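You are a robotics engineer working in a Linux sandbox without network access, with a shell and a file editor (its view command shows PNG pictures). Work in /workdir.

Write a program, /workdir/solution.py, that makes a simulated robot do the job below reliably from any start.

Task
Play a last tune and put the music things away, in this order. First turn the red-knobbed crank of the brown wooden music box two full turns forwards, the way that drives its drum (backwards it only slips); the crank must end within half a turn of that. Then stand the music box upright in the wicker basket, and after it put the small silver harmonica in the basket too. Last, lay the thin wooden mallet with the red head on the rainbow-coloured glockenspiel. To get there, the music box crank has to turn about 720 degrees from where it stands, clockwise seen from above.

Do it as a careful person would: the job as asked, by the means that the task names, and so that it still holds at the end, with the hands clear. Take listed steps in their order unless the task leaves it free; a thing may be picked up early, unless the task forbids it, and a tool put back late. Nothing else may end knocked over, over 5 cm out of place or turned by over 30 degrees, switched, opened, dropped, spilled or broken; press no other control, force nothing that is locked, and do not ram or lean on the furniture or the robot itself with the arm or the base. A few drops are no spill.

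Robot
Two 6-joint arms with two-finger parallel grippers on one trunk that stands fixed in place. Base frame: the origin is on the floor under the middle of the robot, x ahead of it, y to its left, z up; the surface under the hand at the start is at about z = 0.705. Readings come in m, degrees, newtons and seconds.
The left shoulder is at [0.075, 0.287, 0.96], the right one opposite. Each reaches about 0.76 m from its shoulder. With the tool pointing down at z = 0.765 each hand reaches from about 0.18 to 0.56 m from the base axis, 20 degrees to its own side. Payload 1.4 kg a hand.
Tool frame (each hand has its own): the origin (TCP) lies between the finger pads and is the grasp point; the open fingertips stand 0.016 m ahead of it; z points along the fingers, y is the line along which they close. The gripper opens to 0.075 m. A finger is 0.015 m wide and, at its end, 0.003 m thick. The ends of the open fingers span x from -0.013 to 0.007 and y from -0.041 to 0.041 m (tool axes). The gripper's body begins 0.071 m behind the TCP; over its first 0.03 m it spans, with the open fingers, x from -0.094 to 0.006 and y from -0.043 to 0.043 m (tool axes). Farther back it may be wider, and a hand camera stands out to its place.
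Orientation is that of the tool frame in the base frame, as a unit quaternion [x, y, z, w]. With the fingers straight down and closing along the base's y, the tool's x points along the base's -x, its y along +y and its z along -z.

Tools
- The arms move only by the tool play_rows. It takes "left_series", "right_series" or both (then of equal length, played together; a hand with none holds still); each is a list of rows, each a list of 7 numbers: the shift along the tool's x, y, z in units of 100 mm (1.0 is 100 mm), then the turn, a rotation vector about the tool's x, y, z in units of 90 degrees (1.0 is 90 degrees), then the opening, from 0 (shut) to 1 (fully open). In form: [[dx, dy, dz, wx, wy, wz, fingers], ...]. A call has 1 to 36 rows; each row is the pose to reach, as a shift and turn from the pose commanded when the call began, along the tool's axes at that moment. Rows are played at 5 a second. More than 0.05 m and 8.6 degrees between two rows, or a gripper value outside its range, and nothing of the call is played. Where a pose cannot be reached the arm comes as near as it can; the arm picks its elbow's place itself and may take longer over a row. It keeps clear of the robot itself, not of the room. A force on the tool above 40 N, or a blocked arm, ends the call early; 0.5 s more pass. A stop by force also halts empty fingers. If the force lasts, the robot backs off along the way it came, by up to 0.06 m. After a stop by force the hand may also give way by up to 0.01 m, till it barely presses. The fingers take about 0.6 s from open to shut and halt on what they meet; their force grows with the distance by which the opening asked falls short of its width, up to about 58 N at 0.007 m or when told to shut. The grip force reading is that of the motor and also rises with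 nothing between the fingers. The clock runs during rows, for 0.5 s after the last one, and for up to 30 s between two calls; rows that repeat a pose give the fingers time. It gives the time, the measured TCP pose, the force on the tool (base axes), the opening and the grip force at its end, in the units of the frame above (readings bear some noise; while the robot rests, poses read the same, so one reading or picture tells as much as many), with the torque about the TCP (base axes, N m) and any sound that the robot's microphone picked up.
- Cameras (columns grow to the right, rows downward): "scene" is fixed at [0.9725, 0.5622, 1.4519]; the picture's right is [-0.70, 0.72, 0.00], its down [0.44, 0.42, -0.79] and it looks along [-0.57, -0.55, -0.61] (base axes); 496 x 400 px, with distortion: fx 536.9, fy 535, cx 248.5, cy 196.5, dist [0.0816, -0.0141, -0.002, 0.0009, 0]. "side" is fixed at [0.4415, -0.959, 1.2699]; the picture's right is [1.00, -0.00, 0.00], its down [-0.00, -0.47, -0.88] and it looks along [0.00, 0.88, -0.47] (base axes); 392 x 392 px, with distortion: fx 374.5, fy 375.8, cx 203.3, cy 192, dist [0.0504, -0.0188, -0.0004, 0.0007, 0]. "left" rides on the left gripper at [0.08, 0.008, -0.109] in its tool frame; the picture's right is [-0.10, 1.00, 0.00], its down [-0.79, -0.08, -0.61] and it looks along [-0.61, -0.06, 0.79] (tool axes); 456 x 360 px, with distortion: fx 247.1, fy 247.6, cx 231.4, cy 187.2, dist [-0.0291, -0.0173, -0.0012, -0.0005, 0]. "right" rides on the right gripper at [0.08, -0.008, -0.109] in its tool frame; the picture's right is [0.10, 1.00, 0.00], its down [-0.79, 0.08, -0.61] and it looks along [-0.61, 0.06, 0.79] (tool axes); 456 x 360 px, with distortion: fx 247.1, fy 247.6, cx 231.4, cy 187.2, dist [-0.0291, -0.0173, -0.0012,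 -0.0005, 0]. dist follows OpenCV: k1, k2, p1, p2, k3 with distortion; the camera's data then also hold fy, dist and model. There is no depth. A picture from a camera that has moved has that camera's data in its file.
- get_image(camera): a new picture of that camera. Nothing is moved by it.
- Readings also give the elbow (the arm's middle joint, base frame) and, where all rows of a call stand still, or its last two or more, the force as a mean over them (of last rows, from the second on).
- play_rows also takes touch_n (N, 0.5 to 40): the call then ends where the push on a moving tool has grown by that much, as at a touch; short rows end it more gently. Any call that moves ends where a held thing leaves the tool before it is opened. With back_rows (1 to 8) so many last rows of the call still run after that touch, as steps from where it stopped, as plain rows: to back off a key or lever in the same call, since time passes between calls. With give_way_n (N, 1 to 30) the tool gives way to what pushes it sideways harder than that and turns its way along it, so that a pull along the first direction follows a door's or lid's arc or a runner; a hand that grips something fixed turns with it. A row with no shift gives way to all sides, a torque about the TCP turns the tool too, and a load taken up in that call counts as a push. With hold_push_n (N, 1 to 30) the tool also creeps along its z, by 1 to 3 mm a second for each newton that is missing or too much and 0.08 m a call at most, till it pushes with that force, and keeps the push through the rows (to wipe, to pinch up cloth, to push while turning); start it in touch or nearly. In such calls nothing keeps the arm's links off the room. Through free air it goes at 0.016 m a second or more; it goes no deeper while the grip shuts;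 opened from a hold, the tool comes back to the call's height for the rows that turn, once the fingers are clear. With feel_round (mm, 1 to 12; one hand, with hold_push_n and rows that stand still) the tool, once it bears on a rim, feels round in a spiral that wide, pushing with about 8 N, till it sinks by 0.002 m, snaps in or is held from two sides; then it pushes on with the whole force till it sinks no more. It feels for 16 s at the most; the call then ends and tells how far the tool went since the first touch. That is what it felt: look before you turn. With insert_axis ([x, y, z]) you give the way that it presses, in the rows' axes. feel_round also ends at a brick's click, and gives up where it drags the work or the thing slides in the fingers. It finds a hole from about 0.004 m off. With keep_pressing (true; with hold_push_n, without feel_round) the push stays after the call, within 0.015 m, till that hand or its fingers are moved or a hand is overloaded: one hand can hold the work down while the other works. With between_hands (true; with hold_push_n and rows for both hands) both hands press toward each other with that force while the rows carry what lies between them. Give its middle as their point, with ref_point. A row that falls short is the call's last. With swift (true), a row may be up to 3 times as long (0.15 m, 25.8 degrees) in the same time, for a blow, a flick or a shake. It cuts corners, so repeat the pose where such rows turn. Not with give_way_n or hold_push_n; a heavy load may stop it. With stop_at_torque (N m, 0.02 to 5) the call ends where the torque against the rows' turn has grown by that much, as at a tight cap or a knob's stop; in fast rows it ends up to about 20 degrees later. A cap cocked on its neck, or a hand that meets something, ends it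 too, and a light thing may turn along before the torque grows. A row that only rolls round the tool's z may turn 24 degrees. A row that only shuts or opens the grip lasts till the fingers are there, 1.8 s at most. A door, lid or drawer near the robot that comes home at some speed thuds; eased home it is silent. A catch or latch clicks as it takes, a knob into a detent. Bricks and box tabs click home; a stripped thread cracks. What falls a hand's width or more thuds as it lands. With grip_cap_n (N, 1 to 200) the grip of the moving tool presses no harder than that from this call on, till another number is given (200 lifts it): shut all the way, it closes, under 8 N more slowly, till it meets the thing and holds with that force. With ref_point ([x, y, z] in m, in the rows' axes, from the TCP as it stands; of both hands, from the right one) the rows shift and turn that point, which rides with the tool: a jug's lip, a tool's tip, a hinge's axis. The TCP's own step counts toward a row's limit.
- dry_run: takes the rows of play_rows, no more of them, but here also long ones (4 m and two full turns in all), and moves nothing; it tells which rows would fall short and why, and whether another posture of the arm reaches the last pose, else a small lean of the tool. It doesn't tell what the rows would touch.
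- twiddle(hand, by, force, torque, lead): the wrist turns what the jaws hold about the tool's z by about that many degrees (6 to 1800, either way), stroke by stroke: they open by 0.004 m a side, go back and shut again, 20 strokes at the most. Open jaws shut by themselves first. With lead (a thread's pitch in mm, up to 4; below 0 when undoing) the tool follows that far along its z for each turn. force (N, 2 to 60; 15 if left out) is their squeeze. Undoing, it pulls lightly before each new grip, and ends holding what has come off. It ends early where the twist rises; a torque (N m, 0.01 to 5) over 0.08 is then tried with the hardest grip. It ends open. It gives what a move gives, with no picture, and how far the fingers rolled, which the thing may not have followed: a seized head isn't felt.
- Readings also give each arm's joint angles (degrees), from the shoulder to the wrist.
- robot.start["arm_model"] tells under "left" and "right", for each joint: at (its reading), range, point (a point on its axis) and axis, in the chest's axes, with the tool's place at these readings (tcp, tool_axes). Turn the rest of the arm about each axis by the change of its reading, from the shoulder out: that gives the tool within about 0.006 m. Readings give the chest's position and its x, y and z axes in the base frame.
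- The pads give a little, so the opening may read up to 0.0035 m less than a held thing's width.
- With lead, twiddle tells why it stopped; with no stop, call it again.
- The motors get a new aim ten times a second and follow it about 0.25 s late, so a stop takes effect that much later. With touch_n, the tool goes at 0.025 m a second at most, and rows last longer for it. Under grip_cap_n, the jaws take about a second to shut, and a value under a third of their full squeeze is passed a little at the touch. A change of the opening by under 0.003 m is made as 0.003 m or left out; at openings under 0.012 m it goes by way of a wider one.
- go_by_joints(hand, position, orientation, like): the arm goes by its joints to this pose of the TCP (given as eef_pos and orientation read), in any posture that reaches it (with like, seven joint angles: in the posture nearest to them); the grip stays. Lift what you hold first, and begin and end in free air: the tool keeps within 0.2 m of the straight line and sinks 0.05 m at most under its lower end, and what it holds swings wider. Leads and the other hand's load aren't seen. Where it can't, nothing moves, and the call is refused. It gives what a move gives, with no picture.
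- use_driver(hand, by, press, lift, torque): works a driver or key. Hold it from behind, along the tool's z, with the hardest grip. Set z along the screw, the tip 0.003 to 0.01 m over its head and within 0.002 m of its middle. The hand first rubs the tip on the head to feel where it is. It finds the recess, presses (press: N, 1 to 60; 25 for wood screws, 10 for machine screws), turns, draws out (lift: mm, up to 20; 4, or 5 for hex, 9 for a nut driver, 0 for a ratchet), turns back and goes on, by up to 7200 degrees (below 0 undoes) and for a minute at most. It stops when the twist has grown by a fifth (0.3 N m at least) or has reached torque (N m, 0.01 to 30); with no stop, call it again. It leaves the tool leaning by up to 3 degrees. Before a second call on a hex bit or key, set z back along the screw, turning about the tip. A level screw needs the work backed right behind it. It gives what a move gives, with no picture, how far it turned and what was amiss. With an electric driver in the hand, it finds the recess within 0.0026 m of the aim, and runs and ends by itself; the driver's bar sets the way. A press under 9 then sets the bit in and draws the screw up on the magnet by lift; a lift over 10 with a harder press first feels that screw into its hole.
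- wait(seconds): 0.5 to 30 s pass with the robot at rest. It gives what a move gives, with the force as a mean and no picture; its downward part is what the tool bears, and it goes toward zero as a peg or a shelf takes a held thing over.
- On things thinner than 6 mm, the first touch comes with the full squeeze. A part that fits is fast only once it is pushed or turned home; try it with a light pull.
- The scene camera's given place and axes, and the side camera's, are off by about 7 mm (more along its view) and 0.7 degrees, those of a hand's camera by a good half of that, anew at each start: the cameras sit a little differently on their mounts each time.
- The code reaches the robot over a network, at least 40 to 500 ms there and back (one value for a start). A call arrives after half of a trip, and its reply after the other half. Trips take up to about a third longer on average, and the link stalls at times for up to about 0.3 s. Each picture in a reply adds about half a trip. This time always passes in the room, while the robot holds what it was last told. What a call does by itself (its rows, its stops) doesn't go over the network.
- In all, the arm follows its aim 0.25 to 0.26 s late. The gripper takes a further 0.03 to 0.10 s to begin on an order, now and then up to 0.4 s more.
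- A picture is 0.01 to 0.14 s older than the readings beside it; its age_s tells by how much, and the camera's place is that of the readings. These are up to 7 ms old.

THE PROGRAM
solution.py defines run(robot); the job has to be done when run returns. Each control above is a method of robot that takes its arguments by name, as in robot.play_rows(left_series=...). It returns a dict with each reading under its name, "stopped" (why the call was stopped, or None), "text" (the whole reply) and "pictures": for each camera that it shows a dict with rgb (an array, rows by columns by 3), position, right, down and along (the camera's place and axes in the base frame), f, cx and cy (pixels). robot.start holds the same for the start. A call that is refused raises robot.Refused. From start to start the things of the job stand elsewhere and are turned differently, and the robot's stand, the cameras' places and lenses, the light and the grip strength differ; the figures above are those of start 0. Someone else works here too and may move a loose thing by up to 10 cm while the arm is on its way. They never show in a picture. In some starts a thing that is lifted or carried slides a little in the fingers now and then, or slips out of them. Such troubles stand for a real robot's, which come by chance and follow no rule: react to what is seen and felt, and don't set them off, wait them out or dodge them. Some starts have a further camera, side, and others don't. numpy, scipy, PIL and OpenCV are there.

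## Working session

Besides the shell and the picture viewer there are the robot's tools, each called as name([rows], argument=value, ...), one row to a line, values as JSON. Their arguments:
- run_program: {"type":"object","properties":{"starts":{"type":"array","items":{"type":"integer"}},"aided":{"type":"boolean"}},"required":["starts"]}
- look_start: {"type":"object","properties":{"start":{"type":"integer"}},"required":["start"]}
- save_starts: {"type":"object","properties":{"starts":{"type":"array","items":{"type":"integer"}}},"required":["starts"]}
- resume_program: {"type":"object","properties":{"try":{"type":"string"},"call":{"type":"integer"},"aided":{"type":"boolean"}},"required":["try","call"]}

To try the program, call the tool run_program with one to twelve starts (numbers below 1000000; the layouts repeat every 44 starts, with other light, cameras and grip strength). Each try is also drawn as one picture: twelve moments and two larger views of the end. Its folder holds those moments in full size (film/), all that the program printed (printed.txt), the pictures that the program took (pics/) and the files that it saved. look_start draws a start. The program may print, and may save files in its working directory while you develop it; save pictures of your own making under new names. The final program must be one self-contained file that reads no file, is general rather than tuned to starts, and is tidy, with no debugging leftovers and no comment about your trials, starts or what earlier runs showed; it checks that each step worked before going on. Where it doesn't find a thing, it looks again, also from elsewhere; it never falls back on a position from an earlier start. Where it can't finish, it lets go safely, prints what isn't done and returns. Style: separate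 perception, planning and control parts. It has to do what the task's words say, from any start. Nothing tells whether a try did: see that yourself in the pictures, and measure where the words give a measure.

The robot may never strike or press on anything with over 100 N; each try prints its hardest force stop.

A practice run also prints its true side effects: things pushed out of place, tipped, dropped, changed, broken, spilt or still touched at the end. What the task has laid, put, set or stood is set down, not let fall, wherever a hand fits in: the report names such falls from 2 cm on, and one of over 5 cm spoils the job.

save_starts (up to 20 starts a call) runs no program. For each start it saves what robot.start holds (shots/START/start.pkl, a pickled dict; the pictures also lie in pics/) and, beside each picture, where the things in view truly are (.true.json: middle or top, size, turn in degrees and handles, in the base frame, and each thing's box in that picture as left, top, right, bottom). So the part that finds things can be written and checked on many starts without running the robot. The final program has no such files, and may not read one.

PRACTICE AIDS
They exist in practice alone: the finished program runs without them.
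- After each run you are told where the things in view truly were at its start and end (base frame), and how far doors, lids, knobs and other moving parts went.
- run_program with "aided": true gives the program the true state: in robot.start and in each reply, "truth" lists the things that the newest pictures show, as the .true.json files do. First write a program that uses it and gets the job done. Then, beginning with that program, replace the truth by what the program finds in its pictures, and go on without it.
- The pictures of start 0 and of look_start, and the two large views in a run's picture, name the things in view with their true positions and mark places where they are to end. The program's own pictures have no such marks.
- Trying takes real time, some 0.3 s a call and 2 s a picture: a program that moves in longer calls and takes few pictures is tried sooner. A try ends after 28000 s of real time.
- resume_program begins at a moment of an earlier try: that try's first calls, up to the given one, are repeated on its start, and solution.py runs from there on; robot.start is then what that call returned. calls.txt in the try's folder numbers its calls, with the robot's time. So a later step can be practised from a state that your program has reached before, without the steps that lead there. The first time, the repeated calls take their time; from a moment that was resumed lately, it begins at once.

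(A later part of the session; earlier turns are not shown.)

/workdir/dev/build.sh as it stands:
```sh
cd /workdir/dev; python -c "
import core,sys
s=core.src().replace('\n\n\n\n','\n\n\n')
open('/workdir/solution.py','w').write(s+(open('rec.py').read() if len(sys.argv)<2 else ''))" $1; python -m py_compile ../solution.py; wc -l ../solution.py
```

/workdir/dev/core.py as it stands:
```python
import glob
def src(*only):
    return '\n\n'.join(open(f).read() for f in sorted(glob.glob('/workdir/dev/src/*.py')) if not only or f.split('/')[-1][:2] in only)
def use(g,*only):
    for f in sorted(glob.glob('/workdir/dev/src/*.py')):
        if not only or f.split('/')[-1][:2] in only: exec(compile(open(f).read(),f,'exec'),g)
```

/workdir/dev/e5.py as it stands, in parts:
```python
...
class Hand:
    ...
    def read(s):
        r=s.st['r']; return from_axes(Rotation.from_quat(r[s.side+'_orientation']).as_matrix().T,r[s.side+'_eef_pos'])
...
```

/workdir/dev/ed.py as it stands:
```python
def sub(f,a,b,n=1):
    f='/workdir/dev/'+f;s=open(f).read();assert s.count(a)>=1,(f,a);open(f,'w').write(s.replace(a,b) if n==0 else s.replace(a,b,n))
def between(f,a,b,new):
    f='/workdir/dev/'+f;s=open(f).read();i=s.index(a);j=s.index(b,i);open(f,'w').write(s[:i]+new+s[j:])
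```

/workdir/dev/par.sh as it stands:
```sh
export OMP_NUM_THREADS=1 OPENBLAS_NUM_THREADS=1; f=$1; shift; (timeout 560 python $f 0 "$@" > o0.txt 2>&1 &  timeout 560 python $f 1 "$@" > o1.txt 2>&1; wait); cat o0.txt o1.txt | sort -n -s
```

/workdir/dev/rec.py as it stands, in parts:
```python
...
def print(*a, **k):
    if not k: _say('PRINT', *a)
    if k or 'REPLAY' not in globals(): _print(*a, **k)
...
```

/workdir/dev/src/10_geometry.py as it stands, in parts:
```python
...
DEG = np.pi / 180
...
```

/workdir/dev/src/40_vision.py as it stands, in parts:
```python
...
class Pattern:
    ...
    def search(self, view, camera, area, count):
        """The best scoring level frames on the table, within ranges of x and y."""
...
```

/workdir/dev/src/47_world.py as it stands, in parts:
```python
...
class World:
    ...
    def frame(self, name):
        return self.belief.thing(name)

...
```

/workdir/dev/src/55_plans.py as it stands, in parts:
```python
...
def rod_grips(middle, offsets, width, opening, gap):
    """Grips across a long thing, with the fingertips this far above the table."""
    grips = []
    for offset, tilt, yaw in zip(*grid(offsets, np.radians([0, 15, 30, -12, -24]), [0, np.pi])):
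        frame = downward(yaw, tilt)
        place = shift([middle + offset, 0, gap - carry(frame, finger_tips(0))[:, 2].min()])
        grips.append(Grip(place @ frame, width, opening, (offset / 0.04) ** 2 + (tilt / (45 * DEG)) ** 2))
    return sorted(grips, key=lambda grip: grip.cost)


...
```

View /workdir/v/a.png

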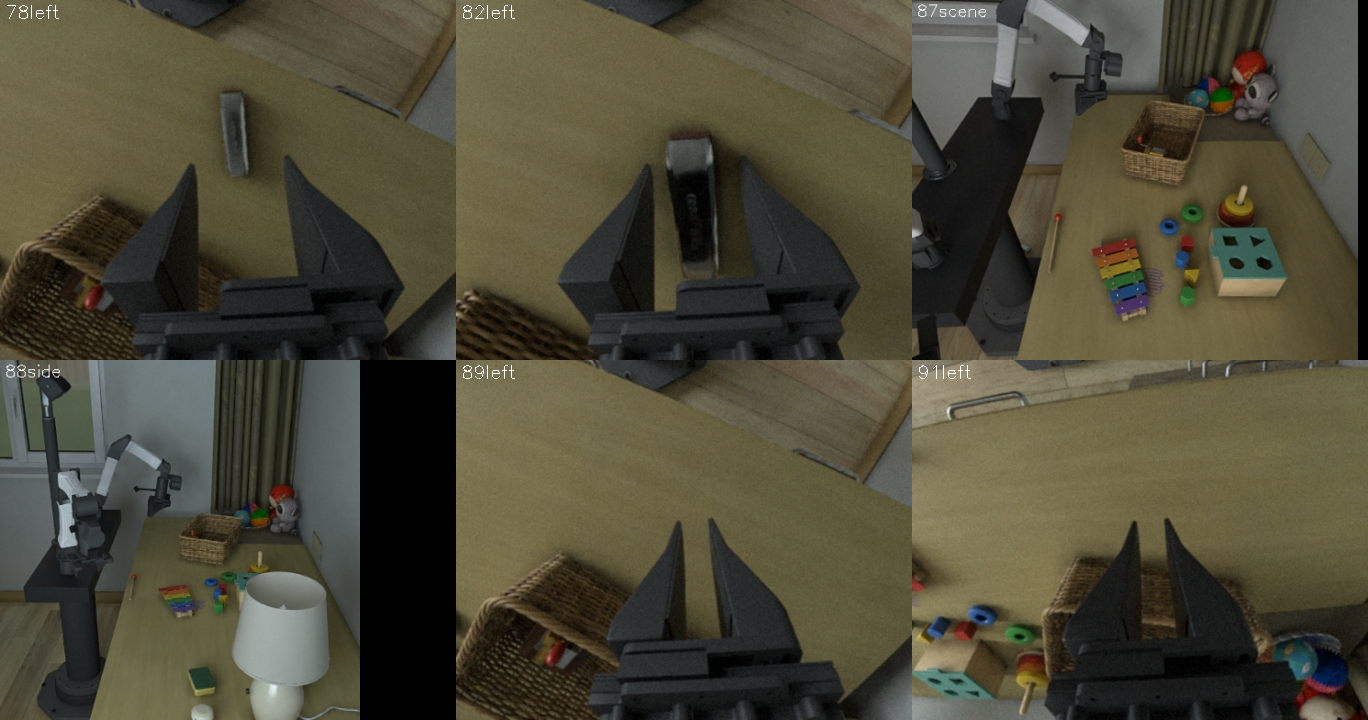

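```bash
cd /workdir/dev; cat > slips2.py <<'E'
import glob,re,numpy as np,pickle
for f in sorted(glob.glob('/workdir/runs/0[123]*/trace.txt')):
    T=open(f).read().split('\n')
    for i,l in enumerate(T):
        m=re.search(r'the (harmonica|music box|mallet) left the fingers',l)
        if not m: continue
        n=m.group(1)[:5]
        P=lambda l:np.array(re.search(r'\(([-\d. ]+)\)',l).group(1).split(),float)
        b=[l for l in T[:i] if 'locate '+n+' ok' in l][-1];a=[l for l in T[i:] if 'locate '+n+' ok' in l][:1]
        tr=[l for l in T[:i] if 'transfer' in l][-1:]
        fo=[l for l in T[:i] if ' follow ' in l][-1]
        print(f.split('/')[3],n,re.search(r'g\[\d*\]\*?',tr[0]).group(0) if tr else '',P(b),'tool yaw %.0f'%P(fo)[3],re.search('lean \d+',fo).group(0),'->',a and (np.round((P(a[0])-P(b))*[100,100,100,1])).tolist())
E
python slips2.py 2>/dev/null
```

```text
010_start11 harmo g[6] [ 2.82e-01 -5.60e-02  7.07e-01 -6.90e+01] tool yaw 111 lean 0 -> [3.0, 5.0, -0.0, -13.0]
012_start0 harmo g[8]* [  0.265   0.156   0.705 -15.   ] tool yaw 145 lean 0 -> [2.0, -5.0, 0.0, -20.0]
012_start10 music  [ 6.26e-01 -2.20e-02  7.07e-01  8.90e+01] tool yaw -80 lean 54 -> [-0.0, 5.0, -0.0, 9.0]
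013_start8 music g[0] [  0.566  -0.148   0.705 116.   ] tool yaw -64 lean 10 -> [0.0, 1.0, 0.0, -1.0]
014_start14 music g[4] [ 0.475 -0.08   0.891 59.   ] tool yaw 57 lean 18 -> [7.0, 2.0, -19.0, 65.0]
015_start33 music g[4] [ 3.68e-01 -7.40e-02  7.04e-01  1.76e+02] tool yaw 176 lean 8 -> [-0.0, 0.0, 0.0, 1.0]
015_start34 harmo g[6] [ 0.358  0.296  0.705 75.   ] tool yaw -105 lean 0 -> []
015_start36 harmo g[6] [ 3.92e-01 -1.17e-01  7.06e-01 -1.62e+02] tool yaw 19 lean 0 -> [-0.0, 0.0, -0.0, 0.0]
015_start38 harmo g[6] [  0.607   0.318   0.86  106.   ] tool yaw -90 lean 14 -> []
018_start128 harmo g[3] [ 4.12e-01 -2.80e-02  7.05e-01 -1.10e+02] tool yaw -110 lean 12 -> [-0.0, 1.0, 0.0, -1.0]
018_start128 harmo g[3] [  0.611   0.177   0.868 -82.   ] tool yaw -88 lean 16 -> [-1.0, 1.0, -16.0, 0.0]
018_start131 music g[2] [ 4.13e-01 -2.60e-02  8.72e-01  9.60e+01] tool yaw -84 lean 40 -> [-1.0, -1.0, -17.0, 14.0]
019_start127 harmo g[15]* [  0.554   0.384   0.88  180.   ] tool yaw -179 lean 8 -> [1.0, 1.0, -17.0, -44.0]
019_start172 music g[3] [ 0.452 -0.063  0.706 30.   ] tool yaw -150 lean 48 -> [1.0, 0.0, -0.0, -9.0]
019_start172 music g[3] [ 0.459 -0.063  0.705 20.   ] tool yaw -159 lean 48 -> [-0.0, 0.0, 0.0, -2.0]
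019_start67 harmo g[20] [  0.371   0.133   0.706 -44.   ] tool yaw 136 lean 29 -> [0.0, -0.0, -0.0, 4.0]
019_start67 harmo g[20] [  0.372   0.132   0.705 -40.   ] tool yaw 140 lean 30 -> [0.0, 0.0, 0.0, 0.0]
020_start191 music g[4] [   0.456    0.121    0.703 -117.   ] tool yaw -117 lean 8 -> [0.0, -1.0, 0.0, 6.0]
020_start191 music g[4] [   0.458    0.112    0.705 -111.   ] tool yaw -111 lean 8 -> [-0.0, -2.0, 0.0, -10.0]
020_start88 music g[0] [ 0.34  -0.15   0.706 55.   ] tool yaw -125 lean 10 -> [0.0, 1.0, -0.0, 1.0]
020_start90 harmo g[20]* [ 0.38   0.507  0.705 77.   ] tool yaw -94 lean 33 -> [3.0, 2.0, 0.0, -17.0]
021_start1022 music g[1] [  0.429  -0.119   0.706 -13.   ] tool yaw 167 lean 25 -> [1.0, 0.0, -0.0, 16.0]
021_start1022 music g[1] [ 0.435 -0.115  0.706  3.   ] tool yaw -177 lean 26 -> [-1.0, 0.0, -0.0, -2.0]
021_start1023 music g[4] [ 0.394 -0.127  0.705 99.   ] tool yaw 99 lean 8 -> [1.0, -2.0, 0.0, -14.0]
021_start1023 music g[0] [ 0.487 -0.165  0.704 88.   ] tool yaw -92 lean 10 -> [0.0, 1.0, 0.0, -8.0]
022_start1017 harmo g[20] [ 0.369  0.286  0.705 83.   ] tool yaw -97 lean 30 -> [0.0, 1.0, 0.0, -24.0]
022_start1025 music g[4] [ 2.92e-01 -3.00e-03  7.03e-01  9.30e+01] tool yaw 93 lean 8 -> [-0.0, 1.0, 0.0, -21.0]
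023_start1044 music g[0] [ 3.99e-01  1.90e-02  7.04e-01 -8.00e+01] tool yaw 100 lean 9 -> [0.0, -0.0, 0.0, 0.0]
024_start1048 harmo g[9] [ 0.393 -0.12   0.706 19.   ] tool yaw 19 lean 0 -> [5.0, -4.0, -0.0, 49.0]
025_start1108 music g[0] [ 4.19e-01 -4.40e-02  7.05e-01 -7.10e+01] tool yaw 109 lean 12 -> [1.0, -1.0, 0.0, -3.0]
025_start1123 music g[3] [ 6.35e-01 -6.40e-02  7.05e-01  9.00e+01] tool yaw -76 lean 54 -> [1.0, 3.0, 0.0, 7.0]
026_start1110 music  [ 6.26e-01 -2.90e-02  7.05e-01  8.90e+01] tool yaw -81 lean 53 -> [-1.0, 0.0, 0.0, 0.0]
026_start1121 harmo g[9] [  0.635   0.334   0.866 -88.   ] tool yaw -72 lean 11 -> [-2.0, 1.0, -15.0, -4.0]
026_start1136 music g[4] [ 5.48e-01 -8.30e-02  7.05e-01  1.41e+02] tool yaw 141 lean 8 -> [0.0, 1.0, 0.0, 3.0]
028_start2201 music g[3] [ 0.469  0.155  0.705 58.   ] tool yaw -123 lean 48 -> [1.0, 1.0, 0.0, -22.0]
028_start2203 harmo g[12] [ 0.358  0.29   0.705 26.   ] tool yaw -154 lean 12 -> []
028_start2209 music g[4] [ 5.08e-01 -1.33e-01  7.05e-01  1.38e+02] tool yaw 139 lean 8 -> [-2.0, 3.0, 0.0, -37.0]
028_start2211 music g[0] [ 0.395 -0.122  0.871 99.   ] tool yaw -81 lean 8 -> [1.0, -1.0, -17.0, -3.0]
028_start2211 music g[4] [ 0.401 -0.131  0.705 96.   ] tool yaw 96 lean 10 -> [-0.0, 0.0, 0.0, 7.0]
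```

```bash
cd /workdir/dev; python - <<'E'
import core
g={};core.use(g)
print([(i,round(float(k.frame[0,3]),3)) for i,k in enumerate(g['GRIPS']['harmonica'])][:24])
E
bash par.sh fake.py $(seq 0 43) > f_before.txt; wc -l f_before.txt; grep -o "harm [lr][-0-9]*:[0-9.]*" f_before.txt | tr '\n' ' '
```

```text
[(0, 0.0), (1, 0.0), (2, 0.0), (3, 0.0), (4, 0.0), (5, 0.0), (6, -0.02), (7, -0.02), (8, 0.02), (9, 0.02), (10, 0.0), (11, 0.0), (12, -0.02), (13, -0.02), (14, 0.02), (15, 0.02), (16, -0.02), (17, -0.02), (18, 0.02), (19, 0.02), (20, 0.0), (21, 0.0), (22, -0.02), (23, -0.02)]
44 f_before.txt
harm l22:5.0 harm l2:3.4 harm l26:5.2 harm l1:1.1 harm l4:2.7 harm l4:1.3 harm l5:1.1 harm l31:4.0 harm l0:0.5 harm l12:1.6 harm l0:0.6 harm l6:0.4 harm l18:2.2 harm l6:2.0 harm l28:4.2 harm l-1:3.4 harm l11:2.0 harm l17:2.8 harm l1:0.6 harm l8:1.9 harm l4:3.2 harm l9:0.4 harm l5:1.3 harm l0:0.4 harm l20:1.9 harm l3:2.9 harm l17:3.0 harm l30:2.1 harm l2:4.3 harm l9:0.7 harm l21:2.6 harm r11:4.7 harm l12:1.9 harm l21:3.5 harm l0:0.5 harm l4:3.9 harm l12:2.2 harm l20:2.5 harm l4:0.9 harm l39:2.4 harm l6:0.5 harm l4:2.2 harm l1:6.1 harm l28:3.6 harm l4:4.4 harm l21:3.1 
```

```bash
cd /workdir/dev; cat > e.py <<'E'
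from ed import *
f='src/55_plans.py'
sub(f,"(offset / 0.04) ** 2 + (tilt / (45 * DEG)) ** 2))","np.sqrt(abs(offset) / 0.012) + (tilt / (45 * DEG)) ** 2))")
sub(f,'''"""Grips across a long thing, with the fingertips this far above the table."""''','''"""Grips across a long thing, with the fingertips this far above the table. Its middle is best,
    since from there it neither swings in the fingers nor tumbles if it should fall."""''')
E
python e.py; python - <<'E'
import core
g={};core.use(g)
print([(i,round(float(k.frame[0,3]),3),round(float(k.cost),1)) for i,k in enumerate(g['GRIPS']['harmonica'])][:34:2])
E
bash par.sh fake.py $(seq 0 43) > f_after.txt; wc -l f_after.txt; paste <(sed 's/ [lr]-[0-9][0-9]*//g; s/:[0-9.]*//g; s/calls.*//' f_before.txt) <(sed 's/ [lr]-[0-9][0-9]*//g; s/calls.*//' f_after.txt) | cut -c1-170
```

```text
[(0, 0.0, 0.0), (2, 0.0, 0.1), (4, 0.0, 0.1), (6, 0.0, 0.3), (8, 0.0, 0.4), (10, -0.02, 1.3), (12, 0.02, 1.3), (14, -0.02, 1.4), (16, 0.02, 1.4), (18, -0.02, 1.4), (20, 0.02, 1.4), (22, -0.02, 1.6), (24, 0.02, 1.6), (26, -0.036, 1.7), (28, 0.036, 1.7), (30, -0.02, 1.7), (32, 0.02, 1.7)]
44 f_after.txt
0 bask l45 musi l0 harm l22 mall r1 	0 musi l0:1.2 bask l49:0.8 harm l6:4.5 harm l4:1.7 bask l49:0.6 mall r1:0.0 
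1 musi r3 bask l53 musi l3 harm l2 bask l53 mall r0 	1 musi r3:35.5 bask l53:0.7 musi l3:6.9 harm l2:3.4 bask l53:0.7 mall r0:0.5 
2 musi l0 harm l26 mall r1 	2 bask l36:0.0 musi l4:3.8 harm l8:3.4 bask l36:0.0 mall r1:0.1 
3 musi l4 harm l1 mall r0 	3 musi l4:5.0 harm l1:1.1 mall r0:0.0 
4 musi l0 harm l4 mall r0 	4 musi l0:3.8 harm l4:2.7 mall r0:0.0 
5 bask l62 musi l1 harm l4 bask l62 mall r0 	5 bask l62:0.0 musi l1:2.3 harm l4:1.3 bask l62:0.1 mall r0:0.0 
6 musi l1 harm l5 mall r1 	6 musi l1:2.2 harm l5:1.1 mall r1:0.0 
7 musi r4 musi l0 harm l31 mall r21 	7 musi r4:4.9 musi l0:2.0 harm r7:4.6 harm l9:1.8 mall r3:1.1 
8 bask l54 musi r0 musi l0 harm l0 bask l54 mall r1 	8 bask l54:0.0 musi r0:3.7 musi l0:1.2 harm l0:0.5 bask l54:0.0 mall r1:0.1 
9 bask l58 musi r4 musi l4 harm l12 bask l61 mall r0 	9 bask l58:0.4 musi r4:6.5 musi l4:3.6 harm l2:1.6 bask l61:1.9 mall r0:0.0 
10 bask l26 musi r3 musi l4 harm l0 bask l26 mall r1 	10 bask l26:0.0 musi r3:5.5 musi l4:1.1 harm l0:0.6 bask l26:0.0 mall r1:0.3 
11 musi r0 musi l4 harm l6 mall r1 	11 musi r0:3.5 musi l4:1.0 harm l0:0.5 mall r1:0.0 
12 musi l4 bask l42 harm l18 bask l42 mall r4 	12 musi l4:5.1 harm l8:4.6 mall r4:0.1 
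13 bask l26 musi l4 harm l6 bask l27 mall r1 	13 bask l26:0.0 musi l4:1.1 harm l1:2.4 bask l27:0.0 mall r1:1.0 
14 musi l4 harm l28 mall r0 	14 musi l4:6.5 harm l8:4.7 mall r0:0.0 
15 musi l4 harm harm l11 mall r13 	15 musi l4:0.9 harm:3.4 harm l7:2.0 mall r7:0.3 
16 musi r4 musi l4 harm l17 mall r0 	16 musi r4:5.5 musi l4:2.6 harm l9:2.6 mall r0:0.0 
17 musi l0 harm l1 mall r0 	17 musi l0:1.3 harm l1:0.6 mall r0:1.0 
18 musi l0 harm l8 mall l5 	18 musi l0:1.2 harm l12:3.0 mall l5:0.2 
19 musi l1 harm l4 mall r21 	19 musi l1:1.8 harm l4:3.2 mall r21:3.8 
20 musi r0 musi l4 harm l9 mall r6 	20 musi r0:3.7 musi l4:1.1 harm l1:0.6 mall r2:0.6 
21 bask l26 musi r1 musi l4 harm l5 bask l26 mall r0 	21 bask l26:0.0 musi r1:4.1 musi l4:1.5 harm l5:1.3 bask l26:0.0 mall r0:0.0 
22 musi l4 harm l0 mall r0 	22 musi l4:5.0 harm l0:0.4 mall r0:0.0 
23 musi r3 musi l0 harm l20 mall r0 	23 musi r3:6.9 musi l0:2.7 harm l8:1.9 mall r0:0.4 
24 bask l1 musi r2 musi l3 harm l3 bask l1 mall r1 	24 bask l1:0.0 musi r2:8.3 musi l3:4.8 harm l3:2.9 bask l1:0.1 mall r1:0.3 
25 musi r4 harm l17 mall r3 	25 musi r4:2.9 harm l3:3.2 mall r3:1.5 
26 musi l0 harm l30 mall r21 	26 musi l0:5.9 harm l4:2.8 mall r3:3.5 
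27 musi r4 musi l3 harm l2 mall r0 	27 musi r4:8.3 musi l3:5.4 harm l2:4.3 mall r0:0.0 
28 musi l4 harm l9 mall r0 	28 musi l4:1.6 harm l1:0.7 mall r0:0.0 
29 musi l4 harm l21 mall r0 	29 musi l4:2.6 harm l9:2.6 mall r0:0.0 
30 musi l3 harm r11 harm l12 mall r1 	30 musi l3:6.4 harm r7:5.1 harm l2:2.3 mall r1:0.0 
31 musi l4 harm l21 mall r0 	31 musi l4:5.4 harm l9:3.5 mall r0:0.0 
32 bask l24 musi l0 harm l0 bask l24 mall r1 	32 bask l24:0.2 musi l0:1.2 harm l0:0.5 bask l24:0.3 mall r1:0.0 
33 musi l4 harm l4 mall r0 	33 musi l4:4.3 harm l8:3.8 mall r0:0.0 
34 musi l4 harm l12 mall r0 	34 musi l4:4.4 harm l0:2.5 mall r0:0.1 
35 musi l4 harm l20 mall r0 	35 musi l4:3.0 harm l8:2.5 mall r0:0.0 
36 musi r4 musi l4 harm l4 mall r1 	36 musi r4:4.8 musi l4:1.9 harm l4:0.9 mall r1:0.0 
37 musi l0 harm l39 mall l5 	37 musi l0:1.8 harm l4:2.7 mall l5:0.4 
38 bask l67 musi l4 harm l6 bask l64 mall r0 	38 bask l67:0.1 musi l4:1.7 harm l0:0.9 bask l64:0.1 mall r0:0.1 
39 musi l0 harm l4 mall r1 	39 musi l0:2.1 harm l4:2.2 mall r1:0.0 
40 bask l0 musi r2 musi l3 harm l1 bask l0 mall r1 	40 bask l0:0.5 musi r2:7.3 musi l3:4.3 harm l1:6.1 bask l0:0.5 mall r1:0.2 
41 musi r0 musi l4 harm l28 mall r0 	41 musi r0:6.7 musi l4:4.2 harm l32:4.7 mall r0:0.0 
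42 musi l0 harm l4 mall r22 	42 musi l0:5.0 harm l4:4.4 mall r8:0.6 
43 bask l1 musi r2 musi l4 harm l21 bask l70 mall r0 	43 bask l1:0.0 musi r2:5.8 musi l4:2.9 harm l9:3.1 bask l70:1.9 mall r0:0.1 
```

```bash
cd /workdir/dev; sed -i 's|np.sqrt(abs(offset) / 0.012)|np.sqrt(abs(offset) / 0.03)|' src/55_plans.py; bash par.sh fake.py 0 2 7 9 12 13 14 18 19 25 26 33 34 37 41 42 | sed 's/ [lr]-[0-9][0-9]*//g; s/calls.*//'; bash build.sh
```

```text
0 bask l45:0.0 musi l0:1.9 harm l2:5.4 mall r1:0.0 
2 musi l0:2.4 bask l36:0.0 harm l8:3.8 bask l36:0.0 mall r1:0.1 
7 musi r4:4.9 musi l0:2.0 harm l23:4.2 mall r3:1.1 
9 bask l58:0.4 musi r4:6.5 musi l4:3.6 harm l2:1.6 bask l61:1.9 mall r0:0.0 
12 musi l4:5.1 harm l8:4.6 mall r4:0.1 
13 bask l26:0.0 musi l4:1.1 harm l1:2.4 bask l27:0.0 mall r1:1.0 
14 musi l4:6.5 harm l8:4.7 mall r0:0.0 
18 musi l0:1.2 harm l12:2.5 mall l5:0.2 
19 musi l1:1.8 harm l4:3.2 mall r19:3.3 
25 musi r4:2.9 harm l3:3.2 mall r3:1.5 
26 musi l0:5.9 harm l22:2.4 mall r19:3.1 
33 musi l4:4.3 harm l8:3.8 mall r0:0.0 
34 musi l4:4.4 harm l0:2.5 mall r0:0.1 
37 musi l0:1.8 harm l35:2.7 mall l5:0.4 
41 musi r0:6.7 musi l4:4.2 harm l40:4.2 mall r0:0.0 
42 musi l0:5.0 harm l4:4.4 mall r8:0.6 
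2115 ../solution.py
```

run_program(starts=[2212,2213,2214,2215,2216,2217,2218,2219,2220,2221,2222,2223])

```text
start 2212: the program ran to its end; ended at 258 s after 129 calls; force stops 0; side effects: none; picture: runs/029_start2212/film.png
truly, at the start (base frame, m): music box crank middle [0.47, 0.005, 0.812], turned to -0.0 degrees (shut 0.0, open 360.0); music box middle [0.478, -0.054, 0.744], turned 87.0 degrees; basket top [0.676, 0.225, 0.713], turned -18.0 degrees; harmonica middle [0.318, 0.188, 0.715], turned -115.0 degrees; wicker basket middle [0.676, 0.225, 0.77], turned -18.0 degrees; glockenspiel mallet middle [0.414, -0.384, 0.713], turned 44.0 degrees; toy glockenspiel middle [0.584, -0.34, 0.718], turned -90.0 degrees; music box drum middle [0.467, -0.061, 0.769], turned to 0.0 degrees (shut 0.0, open 360.0)
truly, at the end (base frame, m): music box crank middle [0.569, 0.282, 0.82], turned to 718.7 degrees (shut 0.0, open 360.0); music box middle [0.628, 0.275, 0.752], turned 162.0 degrees; basket top [0.676, 0.225, 0.713], turned -18.0 degrees; harmonica middle [0.744, 0.185, 0.723], turned -1.0 degrees; wicker basket middle [0.676, 0.225, 0.77], turned -18.0 degrees; glockenspiel mallet middle [0.579, -0.322, 0.738], turned -87.0 degrees; toy glockenspiel middle [0.584, -0.34, 0.718], turned -90.0 degrees
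truly, parts that move: music box crank turns from 0 (shut) to 360 (open) degrees: -0 at the start, -0 to 718.7 on the way, 718.7 at the end; music box drum turns from 0 (shut) to 360 (open) degrees: 0 at the start, 0 to 40 on the way, 40 at the end; left birch drawer slides from 0 (shut) to 304 (open) mm: 0 at the start, 0 to 0 on the way, 0 at the end; middle birch drawer slides from 0 (shut) to 304 (open) mm: 0 at the start, 0 to 0 on the way, 0 at the end; shape sorter lid turns from 0 (shut) to 115 (open) degrees: -0 at the start, -0 to -0 on the way, -0 at the end

start 2213: the program ran to its end; ended at 363 s after 178 calls; force stops 0; side effects: none; picture: runs/029_start2213/film.png
truly, at the start (base frame, m): music box crank middle [0.291, 0.055, 0.812], turned to -0.0 degrees (shut 0.0, open 360.0); music box middle [0.304, -0.003, 0.744], turned 92.0 degrees; basket top [0.513, 0.235, 0.713], turned 89.0 degrees; harmonica middle [0.282, 0.133, 0.715], turned -159.0 degrees; wicker basket middle [0.513, 0.235, 0.77], turned 89.0 degrees; glockenspiel mallet middle [0.241, -0.244, 0.713], turned 95.0 degrees; toy glockenspiel middle [0.472, -0.211, 0.718], turned 95.0 degrees; music box drum middle [0.293, -0.01, 0.769], turned to 0.0 degrees (shut 0.0, open 360.0); blue stacking ring middle [0.585, -0.053, 0.714], turned -90.0 degrees
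truly, at the end (base frame, m): music box crank middle [0.463, 0.299, 0.82], turned to 720.3 degrees (shut 0.0, open 360.0); music box middle [0.521, 0.308, 0.752], turned 178.0 degrees; basket top [0.523, 0.232, 0.713], turned 87.0 degrees; harmonica middle [0.524, 0.178, 0.723], turned -107.0 degrees; wicker basket middle [0.523, 0.232, 0.77], turned 87.0 degrees; glockenspiel mallet middle [0.473, -0.229, 0.738], turned 96.0 degrees; toy glockenspiel middle [0.472, -0.211, 0.718], turned 95.0 degrees
truly, parts that move: music box crank turns from 0 (shut) to 360 (open) degrees: -0 at the start, -0 to 720.3 on the way, 720.3 at the end; music box drum turns from 0 (shut) to 360 (open) degrees: 0 at the start, 0 to 40 on the way, 40 at the end; left birch drawer slides from 0 (shut) to 304 (open) mm: 0 at the start, 0 to 0 on the way, 0 at the end; middle birch drawer slides from 0 (shut) to 304 (open) mm: 0 at the start, 0 to 0 on the way, 0 at the end; shape sorter lid turns from 0 (shut) to 115 (open) degrees: -0 at the start, -0 to -0 on the way, -0 at the end

start 2214: the program ran to its end; ended at 364 s after 216 calls; force stops 0; side effects: none; picture: runs/029_start2214/film.png
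truly, at the start (base frame, m): music box crank middle [0.491, -0.016, 0.812], turned to -0.0 degrees (shut 0.0, open 360.0); music box middle [0.47, -0.072, 0.744], turned 59.0 degrees; basket top [0.69, 0.263, 0.713], turned 10.0 degrees; harmonica middle [0.382, 0.177, 0.715], turned -17.0 degrees; wicker basket middle [0.69, 0.263, 0.77], turned 10.0 degrees; glockenspiel mallet middle [0.354, -0.379, 0.713], turned 92.0 degrees; toy glockenspiel middle [0.556, -0.29, 0.718], turned -90.0 degrees; music box drum middle [0.457, -0.072, 0.769], turned to 0.0 degrees (shut 0.0, open 360.0)
truly, at the end (base frame, m): music box crank middle [0.585, 0.197, 0.82], turned to 710.9 degrees (shut 0.0, open 360.0); music box middle [0.639, 0.222, 0.752], turned -170.0 degrees; basket top [0.69, 0.263, 0.713], turned 10.0 degrees; harmonica middle [0.768, 0.324, 0.723], turned 11.0 degrees; wicker basket middle [0.69, 0.263, 0.77], turned 10.0 degrees; glockenspiel mallet middle [0.557, -0.27, 0.738], turned -90.0 degrees; toy glockenspiel middle [0.556, -0.29, 0.718], turned -90.0 degrees
truly, parts that move: music box crank turns from 0 (shut) to 360 (open) degrees: -0 at the start, -0 to 713.3 on the way, 710.9 at the end; music box drum turns from 0 (shut) to 360 (open) degrees: 0 at the start, 0 to 39.7 on the way, 39.7 at the end; left birch drawer slides from 0 (shut) to 304 (open) mm: 0 at the start, 0 to 0 on the way, 0 at the end; middle birch drawer slides from 0 (shut) to 304 (open) mm: 0 at the start, 0 to 0 on the way, 0 at the end; top grey drawer slides from 0 (shut) to 296 (open) mm: 0 at the start, 0 to 0 on the way, 0 at the end; shape sorter lid turns from 0 (shut) to 115 (open) degrees: -0 at the start, -0 to -0 on the way, -0 at the end
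Trying again: the fingers did not shut on the harmonica as they should.
Trying again: the harmonica is not where it was.
Trying again: the left arm was stopped in row 5 (left hand): the held thing left the tool; the commanded pose is now the measured one.
Trying again: the harmonica left the fingers.

start 2215: the program ran to its end; ended at 283 s after 148 calls; force stops 0; side effects: none; picture: runs/029_start2215/film.png
truly, at the start (base frame, m): music box crank middle [0.445, 0.067, 0.812], turned to -0.0 degrees (shut 0.0, open 360.0); music box middle [0.462, 0.124, 0.744], turned -117.0 degrees; basket top [0.5, 0.413, 0.713], turned 0.0 degrees; harmonica middle [0.249, 0.382, 0.715], turned -177.0 degrees; wicker basket middle [0.5, 0.413, 0.77], turned 0.0 degrees; glockenspiel mallet middle [0.272, -0.148, 0.713], turned 130.0 degrees; toy glockenspiel middle [0.449, -0.126, 0.718], turned -75.0 degrees; green hexagon block middle [0.608, -0.186, 0.724], turned -39.0 degrees; yellow triangle block middle [0.635, -0.13, 0.724], turned -56.0 degrees; music box drum middle [0.475, 0.125, 0.769], turned to 0.0 degrees (shut 0.0, open 360.0); blue cylinder block middle [0.608, -0.08, 0.724], turned -73.0 degrees; red cube block middle [0.63, -0.027, 0.721], turned -90.0 degrees; shape sorter lid middle [0.763, -0.102, 0.794], turned to -0.0 degrees (shut 0.0, open 115.0); blue stacking ring middle [0.585, 0.043, 0.714], turned -90.0 degrees; shape sorter box middle [0.765, -0.102, 0.747], turned -90.0 degrees
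truly, at the end (base frame, m): music box crank middle [0.432, 0.354, 0.82], turned to 726.3 degrees (shut 0.0, open 360.0); music box middle [0.422, 0.412, 0.752], turned -88.0 degrees; basket top [0.5, 0.413, 0.713], turned 0.0 degrees; harmonica middle [0.525, 0.386, 0.723], turned -122.0 degrees; wicker basket middle [0.5, 0.413, 0.77], turned 0.0 degrees; glockenspiel mallet middle [0.443, -0.109, 0.738], turned -75.0 degrees; toy glockenspiel middle [0.449, -0.126, 0.718], turned -75.0 degrees; music box drum middle [0.433, 0.419, 0.777], turned to 40.3 degrees (shut 0.0, open 360.0)
truly, parts that move: music box crank turns from 0 (shut) to 360 (open) degrees: -0 at the start, -0 to 726.3 on the way, 726.3 at the end; music box drum turns from 0 (shut) to 360 (open) degrees: 0 at the start, 0 to 40.3 on the way, 40.3 at the end; shape sorter lid turns from 0 (shut) to 115 (open) degrees: -0 at the start, -0 to -0 on the way, -0 at the end; left birch drawer slides from 0 (shut) to 304 (open) mm: 0 at the start, 0 to 0 on the way, 0 at the end; top grey drawer slides from 0 (shut) to 296 (open) mm: 0 at the start, 0 to 0 on the way, 0 at the end; middle birch drawer slides from 0 (shut) to 304 (open) mm: 0 at the start, 0 to 0 on the way, 0 at the end

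start 2216: the program ran to its end; ended at 287 s after 158 calls; force stops 0; side effects: none; picture: runs/029_start2216/film.png
truly, at the start (base frame, m): music box crank middle [0.407, -0.2, 0.812], turned to -0.0 degrees (shut 0.0, open 360.0); music box middle [0.447, -0.156, 0.744], turned -143.0 degrees; basket top [0.617, 0.203, 0.713], turned 135.0 degrees; harmonica middle [0.309, 0.175, 0.715], turned 146.0 degrees; wicker basket middle [0.617, 0.203, 0.77], turned 135.0 degrees; glockenspiel mallet middle [0.323, -0.448, 0.713], turned -82.0 degrees; toy glockenspiel middle [0.499, -0.38, 0.718], turned -99.0 degrees; music box drum middle [0.459, -0.161, 0.769], turned to 0.0 degrees (shut 0.0, open 360.0)
truly, at the end (base frame, m): music box crank middle [0.544, 0.304, 0.82], turned to 725.1 degrees (shut 0.0, open 360.0); music box middle [0.591, 0.268, 0.752], turned 135.0 degrees; basket top [0.617, 0.203, 0.713], turned 135.0 degrees; harmonica middle [0.641, 0.133, 0.723], turned 135.0 degrees; wicker basket middle [0.617, 0.203, 0.77], turned 135.0 degrees; glockenspiel mallet middle [0.5, -0.363, 0.738], turned -99.0 degrees; toy glockenspiel middle [0.499, -0.38, 0.718], turned -99.0 degrees
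truly, parts that move: music box crank turns from 0 (shut) to 360 (open) degrees: -0 at the start, -0 to 726.1 on the way, 725.1 at the end; music box drum turns from 0 (shut) to 360 (open) degrees: 0 at the start, 0 to 40.4 on the way, 40.4 at the end; middle birch drawer slides from 0 (shut) to 304 (open) mm: 0 at the start, 0 to 0 on the way, 0 at the end; left birch drawer slides from 0 (shut) to 304 (open) mm: 0 at the start, 0 to 0 on the way, 0 at the end; shape sorter lid turns from 0 (shut) to 115 (open) degrees: -0 at the start, -0 to -0 on the way, -0 at the end
Trying again: the music box is not where it was.

start 2217: the program ran to its end; ended at 313 s after 159 calls; force stops 0; side effects: none; picture: runs/029_start2217/film.png
truly, at the start (base frame, m): music box crank middle [0.39, 0.07, 0.812], turned to -0.0 degrees (shut 0.0, open 360.0); music box middle [0.335, 0.048, 0.744], turned 11.0 degrees; basket top [0.57, 0.276, 0.713], turned -89.0 degrees; harmonica middle [0.259, 0.33, 0.715], turned -111.0 degrees; wicker basket middle [0.57, 0.276, 0.77], turned -89.0 degrees; glockenspiel mallet middle [0.236, -0.188, 0.713], turned 86.0 degrees; toy glockenspiel middle [0.431, -0.299, 0.718], turned -100.0 degrees; music box drum middle [0.326, 0.057, 0.769], turned to 0.0 degrees (shut 0.0, open 360.0); left birch drawer middle [0.381, 0.094, 0.591], slid to 0.0 (shut 0.0, open 0.304)
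truly, at the end (base frame, m): music box crank middle [0.624, 0.367, 0.82], turned to 723.9 degrees (shut 0.0, open 360.0); music box middle [0.566, 0.357, 0.752], turned 2.0 degrees; basket top [0.571, 0.276, 0.713], turned -89.0 degrees; harmonica middle [0.538, 0.234, 0.723], turned 92.0 degrees; wicker basket middle [0.571, 0.276, 0.77], turned -89.0 degrees; glockenspiel mallet middle [0.443, -0.283, 0.738], turned -103.0 degrees; toy glockenspiel middle [0.431, -0.299, 0.718], turned -100.0 degrees
truly, parts that move: music box crank turns from 0 (shut) to 360 (open) degrees: -0 at the start, -5.8 to 723.9 on the way, 723.9 at the end; music box drum turns from 0 (shut) to 360 (open) degrees: 0 at the start, 0 to 40.2 on the way, 40.2 at the end; left birch drawer slides from 0 (shut) to 304 (open) mm: 0 at the start, 0 to 0 on the way, 0 at the end; top grey drawer slides from 0 (shut) to 296 (open) mm: 0 at the start, 0 to 0 on the way, 0 at the end; middle birch drawer slides from 0 (shut) to 304 (open) mm: 0 at the start, 0 to 0 on the way, 0 at the end; shape sorter lid turns from 0 (shut) to 115 (open) degrees: -0 at the start, -0 to -0 on the way, -0 at the end
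Trying again: the music box is not where it was.

start 2218: the program ran to its end; ended at 286 s after 143 calls; force stops 0; side effects: none; picture: runs/029_start2218/film.png
truly, at the start (base frame, m): music box crank middle [0.5, 0.099, 0.812], turned to -0.0 degrees (shut 0.0, open 360.0); music box middle [0.453, 0.136, 0.744], turned -49.0 degrees; basket top [0.5, 0.439, 0.713], turned 0.0 degrees; harmonica middle [0.23, 0.424, 0.715], turned 78.0 degrees; wicker basket middle [0.5, 0.439, 0.77], turned 0.0 degrees; glockenspiel mallet middle [0.299, -0.075, 0.713], turned 41.0 degrees; toy glockenspiel middle [0.46, -0.101, 0.718], turned -90.0 degrees; green hexagon block middle [0.608, -0.16, 0.724], turned -39.0 degrees; music box drum middle [0.457, 0.149, 0.769], turned to 0.0 degrees (shut 0.0, open 360.0); yellow triangle block middle [0.635, -0.104, 0.724], turned -56.0 degrees; blue cylinder block middle [0.608, -0.054, 0.724], turned -73.0 degrees; red cube block middle [0.63, -0.001, 0.721], turned -90.0 degrees; shape sorter lid middle [0.763, -0.076, 0.794], turned to -0.0 degrees (shut 0.0, open 115.0); blue stacking ring middle [0.585, 0.069, 0.714], turned -90.0 degrees
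truly, at the end (base frame, m): music box crank middle [0.412, 0.498, 0.82], turned to 726.8 degrees (shut 0.0, open 360.0); music box middle [0.42, 0.44, 0.752], turned 90.0 degrees; basket top [0.5, 0.439, 0.713], turned 0.0 degrees; harmonica middle [0.529, 0.406, 0.723], turned 45.0 degrees; wicker basket middle [0.5, 0.439, 0.77], turned 0.0 degrees; glockenspiel mallet middle [0.458, -0.12, 0.738], turned 89.0 degrees; toy glockenspiel middle [0.46, -0.101, 0.718], turned -90.0 degrees; music box drum middle [0.408, 0.433, 0.777], turned to 40.5 degrees (shut 0.0, open 360.0)
truly, parts that move: music box crank turns from 0 (shut) to 360 (open) degrees: -0 at the start, -0 to 727.9 on the way, 726.8 at the end; music box drum turns from 0 (shut) to 360 (open) degrees: 0 at the start, 0 to 40.5 on the way, 40.5 at the end; shape sorter lid turns from 0 (shut) to 115 (open) degrees: -0 at the start, -0 to -0 on the way, -0 at the end; left birch drawer slides from 0 (shut) to 304 (open) mm: 0 at the start, 0 to 0 on the way, 0 at the end; right birch drawer slides from 0 (shut) to 304 (open) mm: 0 at the start, 0 to 0 on the way, 0 at the end; middle birch drawer slides from 0 (shut) to 304 (open) mm: 0 at the start, 0 to 0 on the way, 0 at the end; top grey drawer slides from 0 (shut) to 296 (open) mm: 0 at the start, 0 to 0 on the way, 0 at the end
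Trying again: the harmonica did not show.

start 2219: the program ran to its end; ended at 234 s after 131 calls; force stops 0; side effects: none; picture: runs/029_start2219/film.png
truly, at the start (base frame, m): music box crank middle [0.536, -0.098, 0.812], turned to -0.0 degrees (shut 0.0, open 360.0); music box middle [0.477, -0.09, 0.744], turned -18.0 degrees; basket top [0.564, 0.2, 0.713], turned 73.0 degrees; harmonica middle [0.298, 0.131, 0.715], turned -169.0 degrees; wicker basket middle [0.564, 0.2, 0.77], turned 73.0 degrees; glockenspiel mallet middle [0.385, -0.423, 0.713], turned 91.0 degrees; toy glockenspiel middle [0.5, -0.451, 0.718], turned -75.0 degrees; music box drum middle [0.474, -0.077, 0.769], turned to 0.0 degrees (shut 0.0, open 360.0)
truly, at the end (base frame, m): music box crank middle [0.598, 0.317, 0.82], turned to 722.0 degrees (shut 0.0, open 360.0); music box middle [0.591, 0.259, 0.752], turned 74.0 degrees; basket top [0.564, 0.2, 0.713], turned 73.0 degrees; harmonica middle [0.496, 0.177, 0.723], turned -93.0 degrees; wicker basket middle [0.564, 0.2, 0.77], turned 73.0 degrees; glockenspiel mallet middle [0.507, -0.467, 0.738], turned 106.0 degrees; toy glockenspiel middle [0.5, -0.451, 0.718], turned -75.0 degrees
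truly, parts that move: music box crank turns from 0 (shut) to 360 (open) degrees: -0 at the start, -0 to 724.4 on the way, 722 at the end; music box drum turns from 0 (shut) to 360 (open) degrees: 0 at the start, 0 to 40.3 on the way, 40.3 at the end; left birch drawer slides from 0 (shut) to 304 (open) mm: 0 at the start, 0 to 0 on the way, 0 at the end; shape sorter lid turns from 0 (shut) to 115 (open) degrees: -0 at the start, -0 to -0 on the way, -0 at the end

start 2220: the program ran to its end; ended at 250 s after 151 calls; force stops 0; side effects: none; picture: runs/029_start2220/film.png
truly, at the start (base frame, m): music box crank middle [0.467, -0.194, 0.812], turned to -0.0 degrees (shut 0.0, open 360.0); music box middle [0.417, -0.227, 0.744], turned 22.0 degrees; basket top [0.559, 0.21, 0.713], turned 89.0 degrees; harmonica middle [0.321, -0.094, 0.715], turned 113.0 degrees; wicker basket middle [0.559, 0.21, 0.77], turned 89.0 degrees; glockenspiel mallet middle [0.335, -0.447, 0.713], turned -88.0 degrees; toy glockenspiel middle [0.457, -0.492, 0.718], turned -74.0 degrees; music box drum middle [0.406, -0.22, 0.769], turned to 0.0 degrees (shut 0.0, open 360.0); blue stacking ring middle [0.585, -0.247, 0.714], turned -90.0 degrees
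truly, at the end (base frame, m): music box crank middle [0.507, 0.12, 0.82], turned to 724.4 degrees (shut 0.0, open 360.0); music box middle [0.566, 0.128, 0.752], turned 180.0 degrees; basket top [0.559, 0.21, 0.713], turned 89.0 degrees; harmonica middle [0.585, 0.246, 0.723], turned -90.0 degrees; wicker basket middle [0.559, 0.21, 0.77], turned 89.0 degrees; glockenspiel mallet middle [0.451, -0.475, 0.738], turned -74.0 degrees; toy glockenspiel middle [0.457, -0.492, 0.718], turned -74.0 degrees
truly, parts that move: music box crank turns from 0 (shut) to 360 (open) degrees: -0 at the start, -0 to 724.4 on the way, 724.4 at the end; music box drum turns from 0 (shut) to 360 (open) degrees: 0 at the start, 0 to 40.2 on the way, 40.2 at the end; middle birch drawer slides from 0 (shut) to 304 (open) mm: 0 at the start, 0 to 0 on the way, 0 at the end; shape sorter lid turns from 0 (shut) to 115 (open) degrees: -0 at the start, -0 to -0 on the way, -0 at the end; left birch drawer slides from 0 (shut) to 304 (open) mm: 0 at the start, 0 to 0 on the way, 0 at the end; small spray bottle trigger turns from 0 (shut) to 20 (open) degrees: -0 at the start, -0 to -0 on the way, -0 at the end

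start 2221: the program ran to its end; ended at 314 s after 191 calls; force stops 0; side effects: none; picture: runs/029_start2221/film.png
truly, at the start (base frame, m): music box crank middle [0.584, -0.036, 0.812], turned to -0.0 degrees (shut 0.0, open 360.0); music box middle [0.569, -0.093, 0.744], turned 65.0 degrees; basket top [0.698, 0.271, 0.713], turned 92.0 degrees; harmonica middle [0.368, 0.228, 0.715], turned 65.0 degrees; wicker basket middle [0.698, 0.271, 0.77], turned 92.0 degrees; glockenspiel mallet middle [0.407, -0.203, 0.713], turned 71.0 degrees; toy glockenspiel middle [0.56, -0.321, 0.718], turned -90.0 degrees; music box drum middle [0.556, -0.095, 0.769], turned to 0.0 degrees (shut 0.0, open 360.0)
truly, at the end (base frame, m): music box crank middle [0.626, 0.166, 0.82], turned to 709.4 degrees (shut 0.0, open 360.0); music box middle [0.684, 0.183, 0.752], turned -179.0 degrees; basket top [0.703, 0.268, 0.713], turned 90.0 degrees; harmonica middle [0.671, 0.313, 0.723], turned -92.0 degrees; wicker basket middle [0.703, 0.268, 0.77], turned 90.0 degrees; glockenspiel mallet middle [0.56, -0.34, 0.738], turned 89.0 degrees; toy glockenspiel middle [0.56, -0.321, 0.718], turned -90.0 degrees
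truly, parts that move: music box crank turns from 0 (shut) to 360 (open) degrees: -0 at the start, -0.5 to 709.5 on the way, 709.4 at the end; music box drum turns from 0 (shut) to 360 (open) degrees: 0 at the start, 0 to 39.4 on the way, 39.4 at the end; left birch drawer slides from 0 (shut) to 304 (open) mm: 0 at the start, 0 to 0 on the way, 0 at the end; top grey drawer slides from 0 (shut) to 296 (open) mm: 0 at the start, 0 to 0 on the way, 0 at the end; middle birch drawer slides from 0 (shut) to 304 (open) mm: 0 at the start, 0 to 0 on the way, 0 at the end; shape sorter lid turns from 0 (shut) to 115 (open) degrees: -0 at the start, -0 to -0 on the way, -0 at the end
Trying again: the music box is not where it was.

start 2222: the program ran to its end; ended at 249 s after 132 calls; force stops 0; side effects: none; picture: runs/029_start2222/film.png
truly, at the start (base frame, m): music box crank middle [0.422, -0.113, 0.812], turned to -0.0 degrees (shut 0.0, open 360.0); music box middle [0.481, -0.102, 0.744], turned 180.0 degrees; basket top [0.598, 0.156, 0.713], turned 86.0 degrees; harmonica middle [0.306, 0.218, 0.715], turned -107.0 degrees; wicker basket middle [0.598, 0.156, 0.77], turned 86.0 degrees; glockenspiel mallet middle [0.295, -0.272, 0.713], turned 102.0 degrees; toy glockenspiel middle [0.518, -0.392, 0.718], turned 87.0 degrees; music box drum middle [0.488, -0.113, 0.769], turned to 0.0 degrees (shut 0.0, open 360.0)
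truly, at the end (base frame, m): music box crank middle [0.525, 0.063, 0.82], turned to 721.3 degrees (shut 0.0, open 360.0); music box middle [0.584, 0.069, 0.752], turned 176.0 degrees; basket top [0.598, 0.156, 0.713], turned 86.0 degrees; harmonica middle [0.573, 0.202, 0.723], turned 87.0 degrees; wicker basket middle [0.598, 0.156, 0.77], turned 86.0 degrees; glockenspiel mallet middle [0.517, -0.409, 0.738], turned 89.0 degrees; toy glockenspiel middle [0.518, -0.392, 0.718], turned 87.0 degrees
truly, parts that move: music box crank turns from 0 (shut) to 360 (open) degrees: -0 at the start, -0 to 722.2 on the way, 721.3 at the end; music box drum turns from 0 (shut) to 360 (open) degrees: 0 at the start, 0 to 40.2 on the way, 40.2 at the end; middle birch drawer slides from 0 (shut) to 304 (open) mm: 0 at the start, 0 to 0 on the way, 0 at the end; left birch drawer slides from 0 (shut) to 304 (open) mm: 0 at the start, 0 to 0 on the way, 0 at the end; shape sorter lid turns from 0 (shut) to 115 (open) degrees: -0 at the start, -0 to -0 on the way, -0 at the end

start 2223: the program ran to its end; ended at 305 s after 158 calls; force stops 0; side effects: none; picture: runs/029_start2223/film.png
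truly, at the start (base frame, m): music box crank middle [0.618, -0.012, 0.812], turned to -0.0 degrees (shut 0.0, open 360.0); music box middle [0.629, -0.07, 0.744], turned 90.0 degrees; basket top [0.625, 0.358, 0.713], turned 8.0 degrees; harmonica middle [0.362, 0.131, 0.715], turned -44.0 degrees; wicker basket middle [0.625, 0.358, 0.77], turned 8.0 degrees; glockenspiel mallet middle [0.403, -0.254, 0.713], turned -19.0 degrees; toy glockenspiel middle [0.649, -0.29, 0.718], turned -90.0 degrees; middle birch drawer middle [0.381, -0.328, 0.591], slid to 0.0 (shut 0.0, open 0.304); music box drum middle [0.618, -0.077, 0.769], turned to 0.0 degrees (shut 0.0, open 360.0); green hexagon block middle [0.797, -0.349, 0.724], turned -39.0 degrees; blue cylinder block middle [0.797, -0.243, 0.724], turned -73.0 degrees
truly, at the end (base frame, m): music box crank middle [0.505, 0.352, 0.82], turned to 723.4 degrees (shut 0.0, open 360.0); music box middle [0.562, 0.368, 0.752], turned -173.0 degrees; harmonica middle [0.717, 0.338, 0.723], turned 23.0 degrees; wicker basket middle [0.625, 0.358, 0.77], turned 8.0 degrees; glockenspiel mallet middle [0.655, -0.273, 0.738], turned -91.0 degrees; toy glockenspiel middle [0.649, -0.29, 0.718], turned -90.0 degrees
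truly, parts that move: music box crank turns from 0 (shut) to 360 (open) degrees: -0 at the start, -0.3 to 725.6 on the way, 723.4 at the end; middle birch drawer slides from 0 (shut) to 304 (open) mm: 0 at the start, 0 to 0 on the way, 0 at the end; music box drum turns from 0 (shut) to 360 (open) degrees: 0 at the start, 0 to 40.5 on the way, 40.5 at the end; left birch drawer slides from 0 (shut) to 304 (open) mm: 0 at the start, 0 to 0 on the way, 0 at the end; shape sorter lid turns from 0 (shut) to 115 (open) degrees: -0 at the start, -0 to -0 on the way, -0 at the end; small spray bottle trigger turns from 0 (shut) to 20 (open) degrees: -0 at the start, -0 to -0 on the way, -0 at the end
```

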